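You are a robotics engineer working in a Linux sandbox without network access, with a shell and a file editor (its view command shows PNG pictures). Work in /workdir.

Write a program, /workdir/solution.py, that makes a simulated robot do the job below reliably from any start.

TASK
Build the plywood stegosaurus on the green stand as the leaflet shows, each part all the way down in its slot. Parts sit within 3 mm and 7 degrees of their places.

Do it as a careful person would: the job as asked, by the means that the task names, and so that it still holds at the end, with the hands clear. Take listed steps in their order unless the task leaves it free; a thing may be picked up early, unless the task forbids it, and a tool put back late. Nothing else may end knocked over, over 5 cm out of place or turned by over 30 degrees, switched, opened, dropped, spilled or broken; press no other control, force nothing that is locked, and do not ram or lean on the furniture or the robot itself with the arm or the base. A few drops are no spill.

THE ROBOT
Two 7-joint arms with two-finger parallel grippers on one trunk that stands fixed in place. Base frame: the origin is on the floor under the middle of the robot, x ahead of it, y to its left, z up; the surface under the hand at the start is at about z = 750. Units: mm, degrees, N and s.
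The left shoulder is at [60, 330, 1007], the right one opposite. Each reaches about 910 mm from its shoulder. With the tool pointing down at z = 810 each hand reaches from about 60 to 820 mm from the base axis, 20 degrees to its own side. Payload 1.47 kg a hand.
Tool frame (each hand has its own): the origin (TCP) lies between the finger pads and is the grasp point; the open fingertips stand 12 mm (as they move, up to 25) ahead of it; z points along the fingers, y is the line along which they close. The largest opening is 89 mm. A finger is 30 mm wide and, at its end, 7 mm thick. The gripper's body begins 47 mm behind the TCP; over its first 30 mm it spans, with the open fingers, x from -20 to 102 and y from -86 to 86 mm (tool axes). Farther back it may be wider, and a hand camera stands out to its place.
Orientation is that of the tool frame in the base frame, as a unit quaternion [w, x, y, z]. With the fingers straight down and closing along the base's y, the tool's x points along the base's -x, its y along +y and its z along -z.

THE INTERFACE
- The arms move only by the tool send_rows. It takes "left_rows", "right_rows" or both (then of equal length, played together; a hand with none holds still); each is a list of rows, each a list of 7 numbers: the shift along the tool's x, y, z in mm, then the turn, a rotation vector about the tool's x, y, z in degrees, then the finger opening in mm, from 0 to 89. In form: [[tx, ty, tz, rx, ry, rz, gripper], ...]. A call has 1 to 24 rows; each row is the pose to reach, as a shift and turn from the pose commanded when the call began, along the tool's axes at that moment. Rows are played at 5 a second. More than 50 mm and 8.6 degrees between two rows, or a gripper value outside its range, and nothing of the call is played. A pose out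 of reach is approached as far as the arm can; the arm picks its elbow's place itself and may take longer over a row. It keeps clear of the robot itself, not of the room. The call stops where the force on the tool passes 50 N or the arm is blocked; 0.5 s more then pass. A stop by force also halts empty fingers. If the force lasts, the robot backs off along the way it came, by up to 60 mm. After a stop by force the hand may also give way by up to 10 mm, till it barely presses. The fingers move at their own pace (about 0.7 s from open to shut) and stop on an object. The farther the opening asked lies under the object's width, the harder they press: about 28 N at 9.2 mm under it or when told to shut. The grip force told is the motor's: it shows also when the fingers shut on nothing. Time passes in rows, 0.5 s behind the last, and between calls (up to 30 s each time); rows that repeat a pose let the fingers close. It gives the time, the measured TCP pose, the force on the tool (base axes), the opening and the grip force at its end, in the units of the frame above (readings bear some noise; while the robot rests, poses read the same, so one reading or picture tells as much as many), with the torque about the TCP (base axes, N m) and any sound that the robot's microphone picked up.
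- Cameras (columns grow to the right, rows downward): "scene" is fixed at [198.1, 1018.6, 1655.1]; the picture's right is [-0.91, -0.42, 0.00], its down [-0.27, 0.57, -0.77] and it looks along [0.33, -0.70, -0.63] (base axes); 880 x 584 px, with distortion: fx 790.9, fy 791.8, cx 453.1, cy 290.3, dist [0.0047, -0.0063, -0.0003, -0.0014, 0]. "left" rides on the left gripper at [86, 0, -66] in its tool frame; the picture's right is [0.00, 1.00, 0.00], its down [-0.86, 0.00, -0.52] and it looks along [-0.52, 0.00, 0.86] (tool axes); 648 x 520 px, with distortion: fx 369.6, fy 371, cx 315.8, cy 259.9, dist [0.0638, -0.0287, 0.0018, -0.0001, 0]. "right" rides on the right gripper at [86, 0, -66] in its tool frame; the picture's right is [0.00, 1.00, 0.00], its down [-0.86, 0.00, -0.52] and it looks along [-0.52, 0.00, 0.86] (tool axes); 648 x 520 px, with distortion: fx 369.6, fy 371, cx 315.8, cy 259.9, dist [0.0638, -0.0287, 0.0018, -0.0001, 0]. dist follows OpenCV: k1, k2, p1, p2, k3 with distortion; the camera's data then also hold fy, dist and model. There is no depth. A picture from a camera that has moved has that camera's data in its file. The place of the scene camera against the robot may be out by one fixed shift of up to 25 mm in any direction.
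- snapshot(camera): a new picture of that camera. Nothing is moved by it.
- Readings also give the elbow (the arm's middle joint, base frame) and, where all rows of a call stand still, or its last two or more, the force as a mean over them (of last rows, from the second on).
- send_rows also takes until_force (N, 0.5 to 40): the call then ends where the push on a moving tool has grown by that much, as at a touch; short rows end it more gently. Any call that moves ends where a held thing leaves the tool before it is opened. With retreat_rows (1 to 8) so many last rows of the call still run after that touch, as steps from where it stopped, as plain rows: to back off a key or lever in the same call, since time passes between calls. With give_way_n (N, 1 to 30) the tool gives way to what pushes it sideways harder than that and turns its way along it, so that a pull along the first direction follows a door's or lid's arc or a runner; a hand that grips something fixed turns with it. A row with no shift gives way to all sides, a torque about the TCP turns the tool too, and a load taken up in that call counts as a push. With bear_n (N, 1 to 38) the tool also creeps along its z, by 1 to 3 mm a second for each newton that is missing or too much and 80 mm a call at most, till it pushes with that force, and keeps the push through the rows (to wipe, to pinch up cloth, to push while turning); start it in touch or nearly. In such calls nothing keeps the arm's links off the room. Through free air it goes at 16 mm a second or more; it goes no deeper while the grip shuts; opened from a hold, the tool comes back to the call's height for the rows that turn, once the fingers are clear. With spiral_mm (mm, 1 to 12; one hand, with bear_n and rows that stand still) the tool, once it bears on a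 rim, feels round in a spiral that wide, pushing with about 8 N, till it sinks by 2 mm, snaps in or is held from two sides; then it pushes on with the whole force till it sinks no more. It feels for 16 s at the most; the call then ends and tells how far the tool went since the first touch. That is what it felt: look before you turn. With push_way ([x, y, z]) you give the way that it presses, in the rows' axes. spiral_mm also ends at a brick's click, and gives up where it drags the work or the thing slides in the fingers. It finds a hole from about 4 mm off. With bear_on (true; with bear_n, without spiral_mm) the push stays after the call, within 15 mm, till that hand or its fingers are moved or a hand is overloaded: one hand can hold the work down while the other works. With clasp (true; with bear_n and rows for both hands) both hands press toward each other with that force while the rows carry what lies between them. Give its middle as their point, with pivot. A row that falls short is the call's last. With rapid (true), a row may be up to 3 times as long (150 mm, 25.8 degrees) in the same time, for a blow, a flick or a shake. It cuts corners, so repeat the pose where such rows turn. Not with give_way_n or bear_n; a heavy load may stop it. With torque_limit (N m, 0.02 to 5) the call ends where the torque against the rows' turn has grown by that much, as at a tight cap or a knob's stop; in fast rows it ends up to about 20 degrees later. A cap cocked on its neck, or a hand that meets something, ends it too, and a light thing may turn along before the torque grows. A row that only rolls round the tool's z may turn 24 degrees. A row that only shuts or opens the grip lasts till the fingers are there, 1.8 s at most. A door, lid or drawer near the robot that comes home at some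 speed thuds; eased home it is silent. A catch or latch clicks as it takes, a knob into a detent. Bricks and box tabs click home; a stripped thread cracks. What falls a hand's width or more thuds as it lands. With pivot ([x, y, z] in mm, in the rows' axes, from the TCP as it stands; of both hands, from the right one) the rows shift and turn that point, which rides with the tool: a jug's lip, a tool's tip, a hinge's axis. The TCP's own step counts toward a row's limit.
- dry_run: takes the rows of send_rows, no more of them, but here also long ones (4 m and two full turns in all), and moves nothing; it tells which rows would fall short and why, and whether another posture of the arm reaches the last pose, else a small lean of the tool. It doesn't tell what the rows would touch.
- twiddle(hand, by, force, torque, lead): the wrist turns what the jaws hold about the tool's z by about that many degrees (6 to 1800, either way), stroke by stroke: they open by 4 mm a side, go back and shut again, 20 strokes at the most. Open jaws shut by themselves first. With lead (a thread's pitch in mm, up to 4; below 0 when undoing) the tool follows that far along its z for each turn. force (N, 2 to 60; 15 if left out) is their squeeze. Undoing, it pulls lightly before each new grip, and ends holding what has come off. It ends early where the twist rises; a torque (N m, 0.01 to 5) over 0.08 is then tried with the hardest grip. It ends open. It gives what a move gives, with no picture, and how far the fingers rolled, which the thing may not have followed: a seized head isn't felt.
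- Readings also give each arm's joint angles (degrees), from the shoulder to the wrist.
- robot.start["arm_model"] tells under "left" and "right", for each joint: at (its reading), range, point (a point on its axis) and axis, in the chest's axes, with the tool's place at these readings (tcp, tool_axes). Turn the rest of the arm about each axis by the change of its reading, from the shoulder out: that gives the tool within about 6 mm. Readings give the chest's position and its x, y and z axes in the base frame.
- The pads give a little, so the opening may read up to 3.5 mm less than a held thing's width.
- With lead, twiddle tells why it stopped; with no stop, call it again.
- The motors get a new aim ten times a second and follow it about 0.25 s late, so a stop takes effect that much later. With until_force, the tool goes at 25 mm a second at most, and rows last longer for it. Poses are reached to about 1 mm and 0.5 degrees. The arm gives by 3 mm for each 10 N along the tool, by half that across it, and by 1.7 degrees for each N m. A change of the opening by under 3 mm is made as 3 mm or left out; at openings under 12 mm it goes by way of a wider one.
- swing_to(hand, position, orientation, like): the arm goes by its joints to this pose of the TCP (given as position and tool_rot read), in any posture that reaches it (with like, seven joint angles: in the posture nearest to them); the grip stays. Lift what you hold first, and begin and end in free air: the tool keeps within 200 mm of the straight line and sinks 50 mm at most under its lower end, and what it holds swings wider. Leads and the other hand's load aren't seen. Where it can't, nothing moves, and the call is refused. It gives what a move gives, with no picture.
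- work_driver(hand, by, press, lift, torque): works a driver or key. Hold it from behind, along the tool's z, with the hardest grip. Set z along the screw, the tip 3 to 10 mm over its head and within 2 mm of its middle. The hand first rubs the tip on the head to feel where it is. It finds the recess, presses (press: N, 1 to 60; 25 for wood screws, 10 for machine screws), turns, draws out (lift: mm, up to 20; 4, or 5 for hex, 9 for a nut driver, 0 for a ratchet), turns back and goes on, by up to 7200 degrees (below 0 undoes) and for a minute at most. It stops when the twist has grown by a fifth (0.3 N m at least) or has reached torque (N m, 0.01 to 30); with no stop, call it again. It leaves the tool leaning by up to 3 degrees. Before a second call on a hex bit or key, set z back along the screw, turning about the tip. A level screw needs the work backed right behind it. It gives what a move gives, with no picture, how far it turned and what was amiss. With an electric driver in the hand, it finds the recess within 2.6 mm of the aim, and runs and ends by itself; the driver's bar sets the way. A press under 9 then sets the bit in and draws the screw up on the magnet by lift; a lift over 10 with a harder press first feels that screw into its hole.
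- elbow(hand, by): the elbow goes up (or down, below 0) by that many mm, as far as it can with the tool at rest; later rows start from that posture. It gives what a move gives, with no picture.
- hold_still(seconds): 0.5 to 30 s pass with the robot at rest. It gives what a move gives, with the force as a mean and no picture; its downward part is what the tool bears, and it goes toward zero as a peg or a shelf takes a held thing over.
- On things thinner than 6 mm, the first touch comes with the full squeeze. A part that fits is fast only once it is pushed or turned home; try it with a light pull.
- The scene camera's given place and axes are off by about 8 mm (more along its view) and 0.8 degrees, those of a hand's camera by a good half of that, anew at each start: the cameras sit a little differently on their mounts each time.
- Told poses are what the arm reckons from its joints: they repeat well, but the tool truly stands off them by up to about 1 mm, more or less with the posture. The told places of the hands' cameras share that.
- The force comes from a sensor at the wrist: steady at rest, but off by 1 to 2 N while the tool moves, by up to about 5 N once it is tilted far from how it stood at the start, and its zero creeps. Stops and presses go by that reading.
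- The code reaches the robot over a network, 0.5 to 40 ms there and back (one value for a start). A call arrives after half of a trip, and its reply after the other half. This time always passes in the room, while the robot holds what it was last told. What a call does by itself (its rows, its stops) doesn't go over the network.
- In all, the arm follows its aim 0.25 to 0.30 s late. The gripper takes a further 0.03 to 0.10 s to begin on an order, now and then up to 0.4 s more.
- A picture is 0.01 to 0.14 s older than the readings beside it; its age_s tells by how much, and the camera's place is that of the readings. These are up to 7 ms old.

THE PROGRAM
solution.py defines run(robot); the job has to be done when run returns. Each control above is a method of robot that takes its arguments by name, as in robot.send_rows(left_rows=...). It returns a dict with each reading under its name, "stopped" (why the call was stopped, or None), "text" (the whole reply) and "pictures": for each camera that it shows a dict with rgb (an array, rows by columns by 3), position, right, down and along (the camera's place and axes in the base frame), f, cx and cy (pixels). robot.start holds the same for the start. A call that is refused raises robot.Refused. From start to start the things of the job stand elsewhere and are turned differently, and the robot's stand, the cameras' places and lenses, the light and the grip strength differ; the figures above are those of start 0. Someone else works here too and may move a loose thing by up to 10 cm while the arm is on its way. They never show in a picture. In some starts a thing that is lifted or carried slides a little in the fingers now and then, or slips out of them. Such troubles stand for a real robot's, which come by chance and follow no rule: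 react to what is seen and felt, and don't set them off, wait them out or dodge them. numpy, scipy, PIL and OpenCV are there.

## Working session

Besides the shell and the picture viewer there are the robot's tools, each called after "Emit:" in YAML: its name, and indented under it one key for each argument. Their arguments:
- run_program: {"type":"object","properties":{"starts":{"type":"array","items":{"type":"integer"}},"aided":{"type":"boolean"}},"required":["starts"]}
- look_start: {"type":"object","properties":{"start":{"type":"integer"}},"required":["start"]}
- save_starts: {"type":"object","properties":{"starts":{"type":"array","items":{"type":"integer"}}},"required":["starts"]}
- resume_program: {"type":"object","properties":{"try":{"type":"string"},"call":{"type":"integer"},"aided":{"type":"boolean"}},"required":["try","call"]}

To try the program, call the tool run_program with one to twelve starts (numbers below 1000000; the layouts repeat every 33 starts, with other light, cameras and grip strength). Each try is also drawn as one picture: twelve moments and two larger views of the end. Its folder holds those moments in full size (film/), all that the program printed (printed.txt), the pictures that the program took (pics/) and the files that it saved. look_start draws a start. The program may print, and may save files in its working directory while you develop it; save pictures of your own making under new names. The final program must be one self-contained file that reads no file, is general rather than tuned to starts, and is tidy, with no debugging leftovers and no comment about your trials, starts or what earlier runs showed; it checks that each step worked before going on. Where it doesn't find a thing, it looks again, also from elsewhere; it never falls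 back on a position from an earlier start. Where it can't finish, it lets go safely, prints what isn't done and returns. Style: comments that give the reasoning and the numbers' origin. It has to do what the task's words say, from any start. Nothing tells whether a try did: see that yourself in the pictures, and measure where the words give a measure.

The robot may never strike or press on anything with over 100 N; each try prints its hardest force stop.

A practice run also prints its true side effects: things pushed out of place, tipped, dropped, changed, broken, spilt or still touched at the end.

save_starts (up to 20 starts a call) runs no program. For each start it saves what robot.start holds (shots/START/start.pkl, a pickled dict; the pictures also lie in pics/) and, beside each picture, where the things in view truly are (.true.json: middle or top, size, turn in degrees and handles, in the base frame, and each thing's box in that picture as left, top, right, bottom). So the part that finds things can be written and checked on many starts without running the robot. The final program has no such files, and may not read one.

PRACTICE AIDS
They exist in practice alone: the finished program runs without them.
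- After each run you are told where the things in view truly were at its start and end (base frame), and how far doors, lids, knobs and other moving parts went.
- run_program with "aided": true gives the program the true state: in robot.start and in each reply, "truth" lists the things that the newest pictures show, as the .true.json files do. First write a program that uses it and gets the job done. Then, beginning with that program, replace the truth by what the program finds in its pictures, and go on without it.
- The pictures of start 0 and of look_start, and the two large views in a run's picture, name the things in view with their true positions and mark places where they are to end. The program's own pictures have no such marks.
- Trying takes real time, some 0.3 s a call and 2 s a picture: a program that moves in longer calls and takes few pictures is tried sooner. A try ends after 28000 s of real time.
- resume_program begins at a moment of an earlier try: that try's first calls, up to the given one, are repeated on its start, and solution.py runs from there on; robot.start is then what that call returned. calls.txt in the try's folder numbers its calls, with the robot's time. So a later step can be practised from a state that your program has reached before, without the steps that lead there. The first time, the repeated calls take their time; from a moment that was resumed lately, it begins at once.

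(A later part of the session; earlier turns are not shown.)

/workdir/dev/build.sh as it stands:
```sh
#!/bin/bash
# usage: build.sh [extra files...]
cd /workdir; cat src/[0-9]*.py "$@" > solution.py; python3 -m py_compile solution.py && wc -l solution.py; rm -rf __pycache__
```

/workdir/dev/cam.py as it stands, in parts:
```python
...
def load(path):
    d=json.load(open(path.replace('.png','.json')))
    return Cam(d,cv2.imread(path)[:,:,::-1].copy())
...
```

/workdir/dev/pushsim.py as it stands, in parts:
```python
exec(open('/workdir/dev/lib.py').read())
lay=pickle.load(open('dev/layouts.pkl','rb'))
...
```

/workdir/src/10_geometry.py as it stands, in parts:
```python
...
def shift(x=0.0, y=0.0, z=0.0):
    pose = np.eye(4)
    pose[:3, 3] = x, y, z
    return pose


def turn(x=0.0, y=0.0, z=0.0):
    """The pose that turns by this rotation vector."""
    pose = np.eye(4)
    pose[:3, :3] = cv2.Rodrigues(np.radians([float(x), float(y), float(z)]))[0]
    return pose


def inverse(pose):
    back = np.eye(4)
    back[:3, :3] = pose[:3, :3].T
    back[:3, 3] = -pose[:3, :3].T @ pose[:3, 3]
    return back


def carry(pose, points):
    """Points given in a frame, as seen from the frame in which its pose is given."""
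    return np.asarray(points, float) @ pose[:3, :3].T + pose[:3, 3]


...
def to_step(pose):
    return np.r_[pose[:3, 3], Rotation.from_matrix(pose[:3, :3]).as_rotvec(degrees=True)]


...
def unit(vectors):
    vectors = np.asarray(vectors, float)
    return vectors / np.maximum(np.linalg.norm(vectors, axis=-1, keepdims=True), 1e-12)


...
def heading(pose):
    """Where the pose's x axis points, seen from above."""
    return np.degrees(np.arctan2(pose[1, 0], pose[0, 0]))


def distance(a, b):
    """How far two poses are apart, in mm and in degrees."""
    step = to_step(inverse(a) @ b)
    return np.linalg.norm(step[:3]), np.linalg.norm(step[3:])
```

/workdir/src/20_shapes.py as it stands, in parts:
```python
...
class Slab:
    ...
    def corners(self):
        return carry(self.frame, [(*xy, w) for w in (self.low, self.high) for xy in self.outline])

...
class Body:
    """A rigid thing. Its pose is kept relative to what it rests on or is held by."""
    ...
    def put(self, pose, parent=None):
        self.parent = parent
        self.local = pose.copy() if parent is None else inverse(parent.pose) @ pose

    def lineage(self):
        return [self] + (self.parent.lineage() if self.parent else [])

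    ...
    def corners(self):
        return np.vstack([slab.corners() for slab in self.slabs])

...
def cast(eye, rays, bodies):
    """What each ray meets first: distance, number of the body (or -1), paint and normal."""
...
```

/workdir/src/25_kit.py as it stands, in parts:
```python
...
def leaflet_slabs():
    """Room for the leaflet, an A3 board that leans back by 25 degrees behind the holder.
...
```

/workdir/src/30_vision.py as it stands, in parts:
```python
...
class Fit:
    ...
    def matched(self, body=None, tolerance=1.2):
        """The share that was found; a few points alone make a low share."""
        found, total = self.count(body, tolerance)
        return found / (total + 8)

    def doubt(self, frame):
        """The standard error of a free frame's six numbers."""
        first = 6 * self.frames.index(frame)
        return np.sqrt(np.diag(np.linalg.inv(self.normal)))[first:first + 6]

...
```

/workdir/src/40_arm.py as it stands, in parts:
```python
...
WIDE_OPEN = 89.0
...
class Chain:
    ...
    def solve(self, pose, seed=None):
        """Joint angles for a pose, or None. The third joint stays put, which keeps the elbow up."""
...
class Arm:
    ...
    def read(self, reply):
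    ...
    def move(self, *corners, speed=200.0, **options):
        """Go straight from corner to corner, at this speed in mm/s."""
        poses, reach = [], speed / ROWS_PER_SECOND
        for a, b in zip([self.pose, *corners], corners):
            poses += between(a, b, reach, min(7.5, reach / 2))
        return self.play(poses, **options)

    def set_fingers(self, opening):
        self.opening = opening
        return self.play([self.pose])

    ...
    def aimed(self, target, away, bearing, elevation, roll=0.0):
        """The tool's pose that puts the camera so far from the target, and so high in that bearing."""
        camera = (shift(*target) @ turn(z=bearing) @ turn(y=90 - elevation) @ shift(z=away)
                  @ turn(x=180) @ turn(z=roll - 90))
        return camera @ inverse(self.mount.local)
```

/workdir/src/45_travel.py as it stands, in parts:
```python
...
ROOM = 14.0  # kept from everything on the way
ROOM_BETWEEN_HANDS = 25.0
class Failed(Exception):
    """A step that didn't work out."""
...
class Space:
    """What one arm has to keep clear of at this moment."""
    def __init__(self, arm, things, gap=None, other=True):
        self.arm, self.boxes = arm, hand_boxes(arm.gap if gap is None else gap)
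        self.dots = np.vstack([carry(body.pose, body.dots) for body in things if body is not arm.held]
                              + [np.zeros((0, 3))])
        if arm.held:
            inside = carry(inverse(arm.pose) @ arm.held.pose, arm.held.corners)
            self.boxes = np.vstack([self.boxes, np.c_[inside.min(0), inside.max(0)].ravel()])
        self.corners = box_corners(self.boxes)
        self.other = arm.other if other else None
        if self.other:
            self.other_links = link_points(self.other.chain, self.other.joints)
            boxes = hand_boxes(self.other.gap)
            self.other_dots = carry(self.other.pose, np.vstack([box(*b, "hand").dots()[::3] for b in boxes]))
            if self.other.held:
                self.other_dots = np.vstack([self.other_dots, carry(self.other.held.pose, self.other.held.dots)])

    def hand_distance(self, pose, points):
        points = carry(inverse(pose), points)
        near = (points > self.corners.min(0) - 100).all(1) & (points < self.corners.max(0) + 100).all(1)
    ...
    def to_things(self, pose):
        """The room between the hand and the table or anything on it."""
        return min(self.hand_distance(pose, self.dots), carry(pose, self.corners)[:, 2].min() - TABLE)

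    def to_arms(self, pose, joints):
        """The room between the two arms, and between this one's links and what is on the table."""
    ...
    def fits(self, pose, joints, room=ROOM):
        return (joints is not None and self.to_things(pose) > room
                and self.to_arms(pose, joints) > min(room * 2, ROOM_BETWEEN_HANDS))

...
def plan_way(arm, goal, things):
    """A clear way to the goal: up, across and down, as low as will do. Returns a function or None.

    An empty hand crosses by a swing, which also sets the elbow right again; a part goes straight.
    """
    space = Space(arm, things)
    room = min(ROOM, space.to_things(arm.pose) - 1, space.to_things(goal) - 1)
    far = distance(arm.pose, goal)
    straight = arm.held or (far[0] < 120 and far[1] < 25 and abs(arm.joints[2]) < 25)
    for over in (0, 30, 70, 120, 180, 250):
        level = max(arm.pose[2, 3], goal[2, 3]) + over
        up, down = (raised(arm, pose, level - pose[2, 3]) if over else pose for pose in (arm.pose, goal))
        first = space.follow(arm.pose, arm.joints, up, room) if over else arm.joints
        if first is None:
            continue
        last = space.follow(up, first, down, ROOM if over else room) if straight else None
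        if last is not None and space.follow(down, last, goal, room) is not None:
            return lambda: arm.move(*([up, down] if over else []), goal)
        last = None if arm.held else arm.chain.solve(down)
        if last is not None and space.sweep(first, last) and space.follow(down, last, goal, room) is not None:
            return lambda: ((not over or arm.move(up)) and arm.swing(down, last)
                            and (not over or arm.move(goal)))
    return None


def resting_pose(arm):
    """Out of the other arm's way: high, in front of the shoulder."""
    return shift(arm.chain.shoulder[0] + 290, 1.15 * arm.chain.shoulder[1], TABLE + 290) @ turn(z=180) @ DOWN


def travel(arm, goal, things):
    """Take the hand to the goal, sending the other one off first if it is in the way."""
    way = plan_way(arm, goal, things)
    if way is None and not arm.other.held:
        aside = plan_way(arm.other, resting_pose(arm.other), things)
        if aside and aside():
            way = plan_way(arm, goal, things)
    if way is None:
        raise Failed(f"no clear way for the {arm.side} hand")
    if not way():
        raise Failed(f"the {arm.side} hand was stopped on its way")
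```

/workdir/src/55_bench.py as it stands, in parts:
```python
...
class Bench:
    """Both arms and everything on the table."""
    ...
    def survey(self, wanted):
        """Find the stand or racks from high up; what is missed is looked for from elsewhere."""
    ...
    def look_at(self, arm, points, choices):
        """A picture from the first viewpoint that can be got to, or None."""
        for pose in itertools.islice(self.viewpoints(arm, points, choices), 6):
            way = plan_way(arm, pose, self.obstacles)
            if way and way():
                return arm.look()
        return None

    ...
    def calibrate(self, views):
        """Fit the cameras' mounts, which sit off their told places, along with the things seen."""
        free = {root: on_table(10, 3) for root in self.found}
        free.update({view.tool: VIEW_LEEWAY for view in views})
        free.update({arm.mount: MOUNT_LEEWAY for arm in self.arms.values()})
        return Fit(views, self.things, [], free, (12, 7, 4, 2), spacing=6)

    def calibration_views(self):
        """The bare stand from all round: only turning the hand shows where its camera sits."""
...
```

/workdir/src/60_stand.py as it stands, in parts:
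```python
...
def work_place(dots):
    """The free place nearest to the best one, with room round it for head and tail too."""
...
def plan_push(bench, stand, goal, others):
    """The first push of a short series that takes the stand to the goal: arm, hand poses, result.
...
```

```bash
cd /workdir && cat >> src/60_stand.py <<'EOF'


def sight_stand(bench, arms, slack):
    """Look where the stand is now, with the first of these arms that gets a view of it."""
    rim = carry(bench.stand.pose, bench.stand.slabs[0].corners())
    choices = [(away, bearing, elevation, 180) for away, elevation in ((330, 70), (400, 80))
               for bearing in (0, 60, -60, 120, -120)]
    views = (bench.look_at(arm, rim, choices) for arm in arms)
    return bench.check(bench.stand, next(filter(None, views), None), slack)


def bring_stand(bench):
    """Push, look and plan anew, till the stand is within 22 mm and 6 degrees of the work place."""
    stand = bench.stand
    for _ in range(20):
        others = [body for body in bench.obstacles if stand not in body.lineage()]
        goal = work_place(np.vstack([carry(body.pose, body.dots) for body in others]))
        apart, askew = distance(stand.pose, goal)
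        if apart < 22 and askew < 6:
            return
        push = plan_push(bench, stand.pose, goal, others)
        if push is None:
            break
        arm, poses, after = push
        arm.set_fingers(WIDE_OPEN)
        bench.go(arm, shift(z=60) @ poses[0])
        # The stand slides with 3 N; more means that the hand has met something else.
        if arm.move(poses[0], until_force=8) and arm.move(*poses[1:], until_force=15):
            stand.put(after)
        arm.move(shift(z=60) @ arm.pose)
        sight_stand(bench, (arm, arm.other), slack=10)
    raise Failed("the stand can't be brought into reach of both hands")
EOF
cat > dev/harness.py <<'EOF'


import pickle, time, traceback
np.set_printoptions(precision=2,suppress=True,linewidth=200)
class Recorder:
    def __init__(s,robot):
        s.r=robot; s.start=robot.start; s.Refused=robot.Refused; s.log=[]; s.truth=None; s.t=0
    def __getattr__(s,name):
        def call(**kw):
            try: out=getattr(s.r,name)(**kw)
            except s.Refused as e:
                s.log.append((name,kw,str(e))); raise
            slim=dict(out)
            if 'truth' in out: s.truth=out['truth']
            s.t=out.get('t',s.t)
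            if out.get('pictures'): slim['pictures']={k:dict(v,rgb=cv2.imencode('.png',v['rgb'],[cv2.IMWRITE_PNG_COMPRESSION,1])[1]) for k,v in out['pictures'].items()}
            s.log.append((name,kw,slim)); return out
        return call
REC=None
def say(*a): print(f'[{len(REC.log)} {REC.t:.0f}s]',*a)
def P(T): return np.r_[T[:3,3],to_step(turn(z=-heading(T))@T)[3:5],heading(T)]
def run(robot):
    global REC
    REC=Recorder(robot); t0=time.time(); c0=time.process_time()
    try: main(REC)
    except Exception: traceback.print_exc(file=__import__('sys').stdout)
    finally:
        print('real %.0f cpu %.0f'%(time.time()-t0,time.process_time()-c0))
        if not getattr(robot,'replay',False): pickle.dump((dict(robot.start),REC.log),open('rec.pkl','wb'))
EOF
cat > dev/replay.py <<'EOF'
"""replay.py RUN [solution file]: run the program against the recorded replies"""
import sys,glob,pickle,cv2,os
class End(BaseException): pass
class Replay:
    replay=True
    class Refused(Exception): pass
    def __init__(s,run):
        s.start,s.log=pickle.load(open(glob.glob(f'/workdir/runs/{int(run):03d}_*/rec.pkl')[0],'rb')); s.n=0
    def __getattr__(s,name):
        def call(**kw):
            if s.n>=len(s.log): raise End('end of record')
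            nm,k,out=s.log[s.n]; s.n+=1
            if nm!=name: raise End(f'diverged at {s.n}: {nm} vs {name}')
            if isinstance(out,str): raise s.Refused(out)
            out=dict(out)
            if out.get('pictures'): out['pictures']={c:dict(v,rgb=cv2.imdecode(v['rgb'],1)) for c,v in out['pictures'].items()}
            return out
        return call
EOF
cat > dev/e4.py <<'EOF'


def main(robot):
    b=Bench(robot); m0={s:a.mount.local.copy() for s,a in b.arms.items()}
    views=b.survey([b.stand,*b.racks.values()])
    for r in b.found: say(r.name,P(r.pose))
    f=b.calibrate(views); say('survey fit',f.matched())
    for r in b.found: say(r.name,P(r.pose))
    b.leaflet=Body('leaflet',leaflet_slabs(),local=b.racks['holder'].pose)
    old=Bench.check
    def check(self,root,view,slack=6):
        p=P(root.pose); ok=old(self,root,view,slack); say('check',root.name,ok,p,P(root.pose)); return ok
    Bench.check=check
    bring_stand(b)
    views=b.calibration_views(); say(len(views))
    f=b.calibrate(views); say('calib',f.matched())
    for r in b.found: say(r.name,P(r.pose))
    for s,a in b.arms.items(): say(s,to_step(inverse(m0[s])@a.mount.local),f.doubt(a.mount))
    for v in views: say(to_step(inverse(v.told)@v.tool.local))
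EOF
dev/build.sh dev/harness.py dev/e4.py
```

```text
1302 solution.py
```

Emit:
run_program:
  starts: [1]

```text
start 1: the program ran to its end; ended at 39 s after 19 calls; force stops 0; side effects: none; picture: runs/014_start1/film.png
truly, at the start (base frame, mm): model stand middle [502.0, 49.0, 760.0], turned 53.0 degrees; hind leg frame middle [740.0, 457.0, 815.0], turned -11.0 degrees; foreleg frame middle [725.0, 379.0, 808.0], turned -11.0 degrees; short rib middle [537.0, 374.0, 787.0], turned -11.0 degrees; small back plate middle [528.0, -250.0, 779.0], turned -87.0 degrees; small back plate middle [583.0, -327.0, 779.0], turned -87.0 degrees; plain rib middle [649.0, 474.0, 790.0], turned -11.0 degrees; long rib middle [732.0, 418.0, 796.0], turned -11.0 degrees; large back plate middle [533.0, -330.0, 784.0], turned -87.0 degrees; large back plate middle [628.0, -245.0, 784.0], turned -87.0 degrees; plain rib middle [717.0, 339.0, 790.0], turned -11.0 degrees; short rib middle [642.0, 435.0, 787.0], turned -11.0 degrees; small back plate middle [578.0, -247.0, 779.0], turned -87.0 degrees; small back plate middle [633.0, -325.0, 779.0], turned -87.0 degrees; wide bone ring middle [544.0, 413.0, 777.0], turned -11.0 degrees; wide bone ring middle [627.0, 356.0, 777.0], turned -11.0 degrees
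truly, at the end (base frame, mm): model stand middle [449.0, 120.0, 760.0], turned 22.0 degrees; hind leg frame middle [740.0, 457.0, 815.0], turned -11.0 degrees; foreleg frame middle [725.0, 379.0, 808.0], turned -11.0 degrees; short rib middle [537.0, 374.0, 787.0], turned -11.0 degrees; small back plate middle [528.0, -250.0, 779.0], turned -87.0 degrees; small back plate middle [583.0, -327.0, 779.0], turned -87.0 degrees; plain rib middle [649.0, 474.0, 790.0], turned -11.0 degrees; long rib middle [732.0, 418.0, 796.0], turned -11.0 degrees; large back plate middle [533.0, -330.0, 784.0], turned -87.0 degrees; large back plate middle [628.0, -245.0, 784.0], turned -87.0 degrees; plain rib middle [717.0, 339.0, 790.0], turned -11.0 degrees; short rib middle [642.0, 435.0, 787.0], turned -11.0 degrees; small back plate middle [578.0, -247.0, 779.0], turned -87.0 degrees; wide bone ring middle [544.0, 413.0, 777.0], turned -11.0 degrees; wide bone ring middle [627.0, 356.0, 777.0], turned -11.0 degrees; narrow bone ring middle [551.0, 452.0, 773.0], turned -11.0 degrees
[12 17s] stand [503.89  50.42 750.     0.     0.    54.08]
[12 17s] bone rack [637.84 418.62 750.     0.     0.   -10.59]
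[12 17s] plate rack [ 561.98 -290.7   750.      0.     -0.    -86.66]
[12 17s] holder [685.34  33.06 750.     0.    -0.   -86.45]
[12 17s] survey fit 0.9029083170774959
[12 17s] stand [501.78  49.02 750.     0.     0.    52.86]
[12 17s] bone rack [637.4  416.47 750.     0.     0.   -10.56]
[12 17s] plate rack [ 561.91 -288.23  750.     -0.      0.    -86.73]
[12 17s] holder [685.39  30.28 750.     0.    -0.   -86.33]
Traceback (most recent call last):
  File "solution.py", line 1279, in run
    try: main(REC)
         ~~~~^^^^^
  File "solution.py", line 1297, in main
    bring_stand(b)
    ~~~~~~~~~~~^^^
  File "solution.py", line 1253, in bring_stand
    sight_stand(bench, (arm, arm.other), slack=10)
    ~~~~~~~~~~~^^^^^^^^^^^^^^^^^^^^^^^^^^^^^^^^^^^
  File "solution.py", line 1231, in sight_stand
    return bench.check(bench.stand, next(filter(None, views), None), slack)
           ~~~~~~~~~~~^^^^^^^^^^^^^^^^^^^^^^^^^^^^^^^^^^^^^^^^^^^^^^^^^^^^^
  File "solution.py", line 1295, in check
    p=P(root.pose); ok=old(self,root,view,slack); say('check',root.name,ok,p,P(root.pose)); return ok
                       ~~~^^^^^^^^^^^^^^^^^^^^^^
  File "solution.py", line 1102, in check
    self.survey([root])
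    ~~~~~~~~~~~^^^^^^^^
  File "solution.py", line 1064, in survey
    self.go(arm, arm.aimed((x, y, TABLE), 430, bearing, elevation))
    ~~~~~~~^^^^^^^^^^^^^^^^^^^^^^^^^^^^^^^^^^^^^^^^^^^^^^^^^^^^^^^^
  File "solution.py", line 1056, in go
    travel(arm, goal, self.obstacles)
    ~~~~~~^^^^^^^^^^^^^^^^^^^^^^^^^^^
  File "solution.py", line 936, in travel
    raise Failed(f"no clear way for the {arm.side} hand")
<run_path>.Failed: no clear way for the left hand
real 35 cpu 8
```

```bash
cd /workdir && cat > dev/rp.py <<'EOF'
"""exec this, then G=replay(run, extra files): runs src+harness+extras on the record"""
exec(open('/workdir/dev/lib.py').read())
exec(open('/workdir/dev/replay.py').read())
exec(compile(open('/workdir/dev/harness.py').read(),'harness','exec'),globals())
def replay(n,*extras):
    for e in extras: exec(compile(open('/workdir/dev/'+e).read(),e,'exec'),globals())
    try: run(Replay(n))
    except End as e: print(e)
BENCH=[]
_init=Bench.__init__
def _i(s,r): _init(s,r); BENCH.append(s)
Bench.__init__=_i
EOF
cat > /tmp/t.py <<'EOF'
exec(open('/workdir/dev/rp.py').read())
replay(14,'e4.py')
b=BENCH[0]
for a in b.arms.values(): print(a.side,P(a.pose),a.joints,a.stopped)
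for l in REC.log[12:]: print(l[0],l[2] if isinstance(l[2],str) else l[2]['stopped'])
for a in b.arms.values():
    sp=Space(a,b.obstacles); print(sp.to_things(a.pose),sp.to_arms(a.pose,a.joints),a.chain.solve(a.pose,a.joints))
EOF
python3 /tmp/t.py 2>&1 | tail -14
```

```text
Traceback (most recent call last):
  File "/tmp/t.py", line 2, in <module>
    replay(14,'e4.py')
    ~~~~~~^^^^^^^^^^^^
  File "<string>", line 7, in replay
  File "<string>", line 8, in __init__
IndexError: list index out of range
```

```bash
cd /workdir && ls -la runs/014*/ ; tail -5 runs/014*/printed.txt
```

```text
total 1152
drwxr-xr-x  4 agent agent    4096 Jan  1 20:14 .
drwxr-xr-x 14 agent agent    4096 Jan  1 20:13 ..
-rw-r--r--  1 agent agent     339 Jan  1  1970 calls.txt
drwxr-xr-x  2 agent agent    4096 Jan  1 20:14 film
-rw-r--r--  1 agent agent 1087896 Jan  1  1970 film.png
drwxr-xr-x  2 agent agent    4096 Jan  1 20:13 pics
-rw-r--r--  1 agent agent    1826 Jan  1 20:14 printed.txt
-rw-r--r--  1 agent agent   63220 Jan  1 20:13 solution.py
    ~~~~~~^^^^^^^^^^^^^^^^^^^^^^^^^^^
  File "solution.py", line 936, in travel
    raise Failed(f"no clear way for the {arm.side} hand")
<run_path>.Failed: no clear way for the left hand
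real 35 cpu 8
```

```bash
cd /workdir && python3 - <<'EOF'
s=open('dev/harness.py').read()
s=s.replace("dict(v,rgb=cv2.imencode('.png',v['rgb'],[cv2.IMWRITE_PNG_COMPRESSION,1])[1])","dict(v,rgb=None)")
s=s.replace("if not getattr(robot,'replay',False): pickle.dump((dict(robot.start),REC.log)","if type(robot).__name__!='Replay': pickle.dump((dict(robot.start,pictures={k:dict(v,rgb=None) for k,v in robot.start.get('pictures',{}).items()}),REC.log)")
open('dev/harness.py','w').write(s)
s=open('dev/replay.py').read()
s=s.replace("s.n=0\n","s.n=0\n        s.pics=sorted(f for f in glob.glob(f'/workdir/runs/{int(run):03d}_*/pics/*.png') if not os.path.basename(f).startswith('000')); s.pics=s.pics[len(s.pics)-sum(l[0]=='snapshot' for l in s.log):]; s.k=0\n",1)
s=s.replace("{c:dict(v,rgb=cv2.imdecode(v['rgb'],1)) for c,v in out['pictures'].items()}","{c:dict(v,rgb=cv2.imread(s.pics[s.k])[:,:,::-1].copy(),file=s.pics[s.k]) for c,v in out['pictures'].items()}; s.k+=1")
open('dev/replay.py','w').write(s)
EOF
dev/build.sh dev/harness.py dev/e4.py; cat runs/014*/calls.txt | tail -8
```

```text
1302 solution.py
11 16.9 s hold_still
12 16.9 s snapshot
13 25.0 s send_rows
14 27.0 s swing_to
15 28.8 s swing_to
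16 31.8 s send_rows
17 38.2 s send_rows
18 39.4 s send_rows
```

View /workdir/runs/014_start1/film.png

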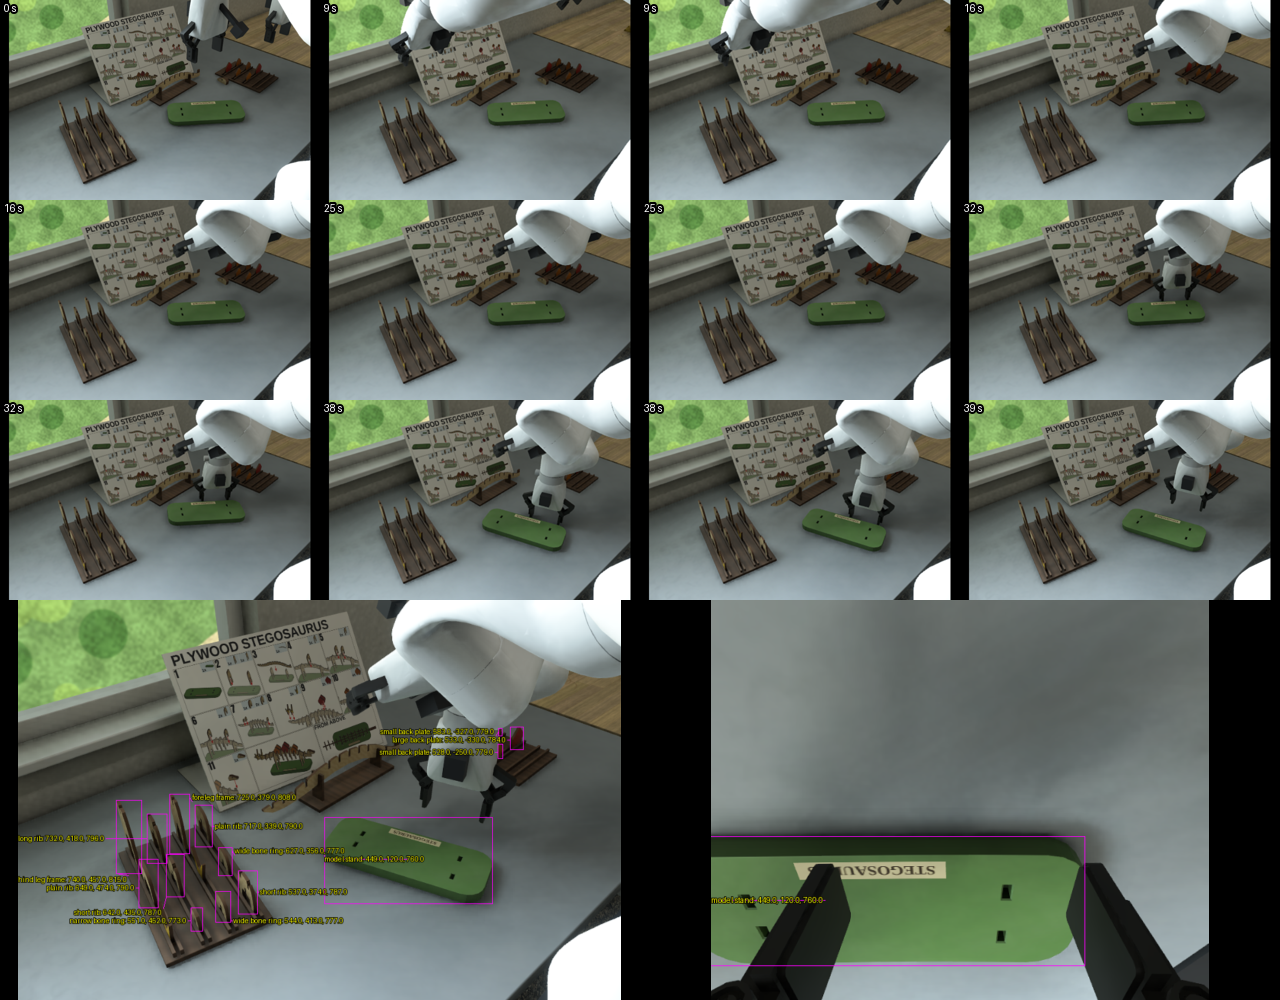

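```bash
cd /workdir && python3 - <<'EOF'
s=open('src/45_travel.py').read()
s=s.replace('''                self.other_dots = np.vstack([self.other_dots, carry(self.other.held.pose, self.other.held.dots)])
''','''                self.other_dots = np.vstack([self.other_dots, carry(self.other.held.pose, self.other.held.dots)])
        # An arm that already stands closer than it should may still leave.
        self.apart = min(ROOM_BETWEEN_HANDS, self.to_arms(arm.pose, arm.joints) - 2)
''')
s=s.replace('''        return (joints is not None and self.to_things(pose) > room
                and self.to_arms(pose, joints) > min(room * 2, ROOM_BETWEEN_HANDS))''','''        return joints is not None and self.to_things(pose) > room and self.to_arms(pose, joints) > self.apart''')
s=s.replace('''def travel(arm, goal, things):
    """Take the hand to the goal, sending the other one off first if it is in the way."""
    way = plan_way(arm, goal, things)
    if way is None and not arm.other.held:
        aside = plan_way(arm.other, resting_pose(arm.other), things)
        if aside and aside():
            way = plan_way(arm, goal, things)
''','''def rest(arm, things):
    """Send an arm to its resting pose; whether it got there."""
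    if distance(arm.pose, resting_pose(arm))[0] < 10:
        return True
    way = plan_way(arm, resting_pose(arm), things)
    return bool(way and way())


def travel(arm, goal, things):
    """Take the hand to the goal, sending the other one off first if it is in the way."""
    way = plan_way(arm, goal, things)
    if way is None and not arm.other.held and rest(arm.other, things):
        way = plan_way(arm, goal, things)
''')
open('src/45_travel.py','w').write(s)
s=open('src/60_stand.py').read()
s=s.replace('''        arm.set_fingers(WIDE_OPEN)
        bench.go(arm, shift''','''        bench.go(arm.other, resting_pose(arm.other))
        bench.go(arm, shift''')
open('src/60_stand.py','w').write(s)
s=open('src/45_travel.py').read()
s=s.replace('''    space = Space(arm, things)
    room = min(ROOM, space.to_things(arm.pose) - 1, space.to_things(goal) - 1)
    far = distance(arm.pose, goal)
''','''    far = distance(arm.pose, goal)
    if far[0] < 1.5 and far[1] < 0.5:
        return lambda: True
    space = Space(arm, things)
    room = min(ROOM, space.to_things(arm.pose) - 1, space.to_things(goal) - 1)
''')
s=s.replace('''    if distance(arm.pose, resting_pose(arm))[0] < 10:
        return True
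''','')
open('src/45_travel.py','w').write(s)
EOF
dev/build.sh dev/harness.py dev/e4.py
```

```text
1309 solution.py
```

Emit:
run_program:
  starts: [1]

```text
start 1: the program ran to its end; ended at 227 s after 125 calls; force stops 0; side effects: none; picture: runs/015_start1/film.png
truly, at the start (base frame, mm): model stand middle [502.0, 49.0, 760.0], turned 53.0 degrees; hind leg frame middle [740.0, 457.0, 815.0], turned -11.0 degrees; foreleg frame middle [725.0, 379.0, 808.0], turned -11.0 degrees; short rib middle [537.0, 374.0, 787.0], turned -11.0 degrees; small back plate middle [528.0, -250.0, 779.0], turned -87.0 degrees; small back plate middle [583.0, -327.0, 779.0], turned -87.0 degrees; plain rib middle [649.0, 474.0, 790.0], turned -11.0 degrees; long rib middle [732.0, 418.0, 796.0], turned -11.0 degrees; large back plate middle [533.0, -330.0, 784.0], turned -87.0 degrees; large back plate middle [628.0, -245.0, 784.0], turned -87.0 degrees; plain rib middle [717.0, 339.0, 790.0], turned -11.0 degrees; short rib middle [642.0, 435.0, 787.0], turned -11.0 degrees; small back plate middle [578.0, -247.0, 779.0], turned -87.0 degrees; small back plate middle [633.0, -325.0, 779.0], turned -87.0 degrees; wide bone ring middle [544.0, 413.0, 777.0], turned -11.0 degrees; wide bone ring middle [627.0, 356.0, 777.0], turned -11.0 degrees
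truly, at the end (base frame, mm): model stand middle [442.0, 24.0, 760.0], turned -91.0 degrees; hind leg frame middle [740.0, 457.0, 815.0], turned -11.0 degrees; foreleg frame middle [725.0, 379.0, 808.0], turned -11.0 degrees; short rib middle [537.0, 374.0, 787.0], turned -11.0 degrees; small back plate middle [528.0, -250.0, 779.0], turned -87.0 degrees; small back plate middle [583.0, -327.0, 779.0], turned -87.0 degrees; plain rib middle [649.0, 474.0, 790.0], turned -11.0 degrees; long rib middle [732.0, 418.0, 796.0], turned -11.0 degrees; large back plate middle [533.0, -330.0, 784.0], turned -87.0 degrees; large back plate middle [628.0, -245.0, 784.0], turned -87.0 degrees; plain rib middle [717.0, 339.0, 790.0], turned -11.0 degrees; short rib middle [642.0, 435.0, 787.0], turned -11.0 degrees; small back plate middle [578.0, -247.0, 779.0], turned -87.0 degrees; small back plate middle [633.0, -325.0, 779.0], turned -87.0 degrees; wide bone ring middle [544.0, 413.0, 777.0], turned -11.0 degrees; wide bone ring middle [627.0, 356.0, 777.0], turned -11.0 degrees
[12 17s] stand [504.53  50.68 750.     0.     0.    53.83]
[12 17s] bone rack [637.65 419.36 750.     0.    -0.   -10.56]
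[12 17s] plate rack [ 561.72 -290.35  750.      0.     -0.    -86.59]
[12 17s] holder [685.52  33.63 750.    -0.    -0.   -86.46]
[12 17s] survey fit 0.9056720644190778
[12 17s] stand [501.61  49.22 750.     0.     0.    52.75]
[12 17s] bone rack [637.2  416.57 750.     0.    -0.   -10.55]
[12 17s] plate rack [ 561.8  -288.14  750.      0.      0.    -86.73]
[12 17s] holder [685.25  30.4  750.    -0.    -0.   -86.32]
[29 53s] check stand False [447.36 119.71 750.    -0.     0.    22.42] [447.33 119.81 750.     0.     0.    22.55]
[46 88s] check stand False [447.33 119.81 750.     0.     0.    22.55] [444.5  -15.16 750.    -0.    -0.   -23.53]
[63 119s] check stand False [500.12  54.26 750.     0.    -0.   -53.87] [499.84  55.03 750.     0.    -0.   -53.4 ]
[80 152s] check stand False [417.04  22.52 750.     0.    -0.   -83.73] [417.59  23.32 750.    -0.     0.   -83.33]
[97 184s] check stand False [442.54  24.39 750.    -0.     0.   -91.75] [441.21  24.41 750.    -0.    -0.   -91.03]
[125 227s] 8
[125 227s] calib 0.931656704635164
[125 227s] stand [441.25  24.28 750.    -0.    -0.   -91.41]
[125 227s] bone rack [638.23 415.97 750.     0.    -0.   -10.8 ]
[125 227s] plate rack [ 560.44 -289.51  750.     -0.      0.    -86.88]
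[125 227s] holder [685.21  29.12 750.    -0.    -0.   -86.49]
[125 227s] left [ 0.45 -0.7  -1.84  0.03  0.43  0.15] [0.54 0.48 0.45 0.07 0.09 0.11]
[125 227s] right [-1.45 -1.3  -4.65 -0.22 -0.29  0.26] [0.45 0.38 0.33 0.06 0.08 0.1 ]
[125 227s] [ 0.16 -0.48 -0.03  0.05 -0.   -0.04]
[125 227s] [ 0.45 -0.18  0.06 -0.01  0.1   0.01]
[125 227s] [-0.6   0.68 -0.03 -0.04 -0.09  0.04]
[125 227s] [ 0.27 -0.07  0.1   0.04  0.   -0.  ]
[125 227s] [-0.08 -0.67 -0.2  -0.01 -0.03 -0.01]
[125 227s] [-0.11 -0.04  0.01 -0.   -0.02 -0.03]
[125 227s] [-0.38  0.27  0.29  0.01  0.02  0.04]
[125 227s] [ 0.27  0.49 -0.22 -0.05  0.03  0.01]
real 207 cpu 23
```

```bash
cd /workdir && cat > /tmp/t.py <<'EOF'
exec(open('/workdir/dev/rp.py').read())
o=Bench.look_at
def la(s,arm,pts,ch):
    ch=list(ch); sp=Space(arm,s.obstacles)
    info=[]
    for c in ch[:10]:
        p=arm.aimed(pts.mean(0),*c); j=arm.chain.solve(p); eye=(p@arm.mount.local)[:3,3]
        far=cast(eye,unit(pts-eye),s.things)[0]
        info.append((c[1],j is not None and bool(sp.fits(p,j,26)),round(float(np.mean(far>np.linalg.norm(pts-eye,axis=1)-8)),2)))
    v=o(s,arm,pts,ch); say('look_at',arm.side,v is not None,info if len(REC.log)<50 or v is None else ''); return v
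Bench.look_at=la
replay(15,'e4.py')
for i,l in enumerate(REC.log):
    if isinstance(l[2],str) or l[2]['stopped']: print(i+1,l[0],l[2] if isinstance(l[2],str) else l[2]['text'][:600])
EOF
python3 /tmp/t.py 2>&1 | grep -v "^\[12 \|^\[125" | cut -c1-330
```

```text
[17 40s] look_at right False [(0, True, 0.5), (60, True, 0.58), (-60, True, 0.6), (120, True, 0.6), (-120, False, 0.58), (0, True, 0.5), (60, True, 0.5), (-60, True, 0.54), (120, True, 0.54), (-120, False, 0.5)]
[17 40s] look_at left False [(0, False, 0.5), (60, False, 0.58), (-60, False, 0.6), (120, False, 0.6), (-120, False, 0.58), (0, False, 0.5), (60, False, 0.5), (-60, False, 0.54), (120, False, 0.54), (-120, False, 0.5)]
[29 53s] check stand False [447.36 119.71 750.    -0.     0.    22.42] [447.33 119.81 750.     0.     0.    22.55]
[34 74s] look_at left False [(0, True, 0.5), (60, True, 0.58), (-60, True, 0.6), (120, True, 0.6), (-120, True, 0.58), (0, True, 0.5), (60, True, 0.5), (-60, True, 0.54), (120, True, 0.54), (-120, True, 0.5)]
[34 74s] look_at right False [(0, False, 0.5), (60, False, 0.58), (-60, False, 0.6), (120, False, 0.6), (-120, False, 0.58), (0, False, 0.5), (60, False, 0.5), (-60, False, 0.54), (120, False, 0.54), (-120, False, 0.5)]
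[46 88s] check stand False [447.33 119.81 750.     0.     0.    22.55] [444.5  -15.16 750.    -0.    -0.   -23.53]
[51 107s] look_at right False [(0, True, 0.6), (60, True, 0.6), (-60, True, 0.5), (120, True, 0.5), (-120, True, 0.6), (0, True, 0.54), (60, True, 0.54), (-60, True, 0.5), (120, True, 0.5), (-120, False, 0.54)]
[51 107s] look_at left False [(0, False, 0.6), (60, False, 0.6), (-60, False, 0.5), (120, False, 0.5), (-120, False, 0.6), (0, False, 0.54), (60, False, 0.54), (-60, False, 0.5), (120, False, 0.5), (-120, False, 0.54)]
[63 119s] check stand False [500.12  54.26 750.     0.    -0.   -53.87] [499.84  55.03 750.     0.    -0.   -53.4 ]
[68 137s] look_at left False [(0, True, 0.6), (60, True, 0.58), (-60, True, 0.5), (120, True, 0.5), (-120, True, 0.58), (0, True, 0.54), (60, True, 0.5), (-60, True, 0.5), (120, True, 0.5), (-120, True, 0.5)]
[68 137s] look_at right False [(0, False, 0.6), (60, False, 0.58), (-60, False, 0.5), (120, False, 0.5), (-120, False, 0.58), (0, False, 0.54), (60, False, 0.5), (-60, False, 0.5), (120, False, 0.5), (-120, False, 0.5)]
[80 152s] check stand False [417.04  22.52 750.     0.    -0.   -83.73] [417.59  23.32 750.    -0.     0.   -83.33]
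[85 169s] look_at left False [(0, True, 0.6), (60, True, 0.5), (-60, True, 0.56), (120, True, 0.56), (-120, True, 0.5), (0, True, 0.54), (60, True, 0.5), (-60, True, 0.5), (120, True, 0.5), (-120, True, 0.5)]
[85 169s] look_at right False [(0, False, 0.6), (60, False, 0.5), (-60, False, 0.56), (120, False, 0.56), (-120, False, 0.5), (0, False, 0.54), (60, False, 0.5), (-60, False, 0.5), (120, False, 0.5), (-120, False, 0.5)]
[97 184s] check stand False [442.54  24.39 750.    -0.     0.   -91.75] [441.21  24.41 750.    -0.    -0.   -91.03]
[97 184s] look_at left False [(0, False, 1.0), (20, False, 1.0), (-20, False, 1.0), (40, False, 1.0), (-40, False, 1.0), (0, False, 1.0), (20, False, 1.0), (-20, False, 1.0), (40, False, 1.0), (-40, False, 1.0)]
[100 189s] look_at left True 
[103 192s] look_at left True 
[103 192s] look_at left False [(-80, False, 1.0), (-60, False, 1.0), (-100, False, 1.0), (-40, False, 1.0), (-120, False, 1.0), (-80, False, 1.0), (-60, False, 1.0), (-100, False, 1.0), (-40, False, 1.0), (-120, False, 1.0)]
[108 202s] look_at left True 
[112 208s] look_at right True 
[115 210s] look_at right True 
[118 218s] look_at right True 
[121 222s] look_at right True 
[124 225s] look_at right True 
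real 22 cpu 24
33 send_rows t: 72.8
left_position: [522.2, 30.0, 767.8]
left_tool_rot: [0.002, 0.838, 0.545, 0.001]
left_contact_force: [0.3, -0.2, -0.1]
left_wrist_torque: [0.02, 0.04, 0.0]
left_finger_gap: 88.8
left_gripper_force: 0.0
left_joint angles: [23.4, 31.8, 10.3, 109.3, -8.6, 39.3, 104.9]
left_elbow: [238.0, 243.2, 1229.1]
right_position: [349.8, -379.4, 1040.1]
right_tool_rot: [-0.002, 1.0, -0.001, 0.0]
right_contact_force: [-0.1, -0.1, -0.2]
right_wrist_torque: [0.02, 0.0, 0.0]
right_finger_gap: 88.8
right_gripper_force: 0.0
right_joint angles: [-9.2, -36.6, -0.4, 137.2, -0.1, 79.5, -9.4]
right_elbow: [-71.0
```

```bash
cd /workdir && python3 - <<'EOF'
import pickle,numpy as np
st,log=pickle.load(open('runs/015_start1/rec.pkl','rb'))
print(log[32][2]['stopped'], len(log[32][1]['left_rows'])); print(np.round(log[32][1]['left_rows'],1))
print(log[32][2]['text'][-400:])
print(open('runs/015_start1/calls.txt').read().split('\n')[12:36])
EOF
```

```text
stopped in row 14 (left hand): the force on the tool changed by as much as was asked; the commanded pose now lies on the row's line, as far along as the tool got 14
[[-1.230e+01 -1.000e-01  7.000e-01 -1.000e-01  1.000e-01 -1.000e-01
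   8.900e+01]
 [-2.780e+01  3.700e+00  7.000e-01 -1.000e-01  1.000e-01  3.800e+00
   8.900e+01]
 [-4.330e+01  7.500e+00  7.000e-01 -1.000e-01  1.000e-01  7.700e+00
   8.900e+01]
 [-5.920e+01  9.100e+00  8.000e-01 -1.000e-01  1.000e-01  1.170e+01
   8.900e+01]
 [-7.510e+01  1.070e+01  8.000e-01 -1.000e-01  1.000e-01  1.560e+01
   8.900e+01]
 [-9.100e+01  1.010e+01  8.000e-01 -1.000e-01  1.000e-01  1.950e+01
   8.900e+01]
 [-1.070e+02  9.600e+00  8.000e-01 -1.000e-01  1.000e-01  2.350e+01
   8.900e+01]
 [-1.227e+02  6.800e+00  8.000e-01 -1.000e-01  1.000e-01  2.740e+01
   8.900e+01]
 [-1.384e+02  4.100e+00  8.000e-01 -1.000e-01  1.000e-01  3.130e+01
   8.900e+01]
 [-1.536e+02 -8.000e-01  9.000e-01 -1.000e-01  1.000e-01  3.530e+01
   8.900e+01]
 [-1.688e+02 -5.700e+00  9.000e-01 -1.000e-01  1.000e-01  3.920e+01
   8.900e+01]
 [-1.832e+02 -1.260e+01  9.000e-01 -1.000e-01  1.000e-01  4.310e+01
   8.900e+01]
 [-1.976e+02 -1.950e+01  1.000e+00 -1.000e-01  1.000e-01  4.710e+01
   8.900e+01]
 [-1.894e+02 -1.070e+01  9.000e-01 -1.000e-01  1.000e-01  4.710e+01
   8.900e+01]]
 -36.6, -0.4, 137.2, -0.1, 79.5, -9.4]
right_elbow: [-71.0, -308.8, 1272.8]
left joints allow a turn about the tool's z of: [310.0, -110.0]
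chest position: [0.0, 0.0, 1007.0]
chest axes: [[1.0, 0.0, 0.0], [0.0, 1.0, 0.0], [0.0, 0.0, 1.0]]
stopped in row 14 (left hand): the force on the tool changed by as much as was asked; the commanded pose now lies on the row's line, as far along as the tool got
['13 26.0 s swing_to', '14 29.0 s swing_to', '15 32.0 s send_rows', '16 38.5 s send_rows', '17 39.6 s send_rows', '18 41.4 s swing_to', '19 42.4 s hold_still', '20 42.5 s snapshot', '21 45.1 s swing_to', '22 46.1 s hold_still', '23 46.2 s snapshot', '24 48.5 s swing_to', '25 49.6 s hold_still', '26 49.6 s snapshot', '27 52.4 s swing_to', '28 53.4 s hold_still', '29 53.5 s snapshot', '30 58.7 s swing_to', '31 60.9 s swing_to', '32 63.9 s send_rows', '33 72.8 s send_rows', '34 73.9 s send_rows', '35 77.2 s swing_to', '36 78.2 s hold_still']
```

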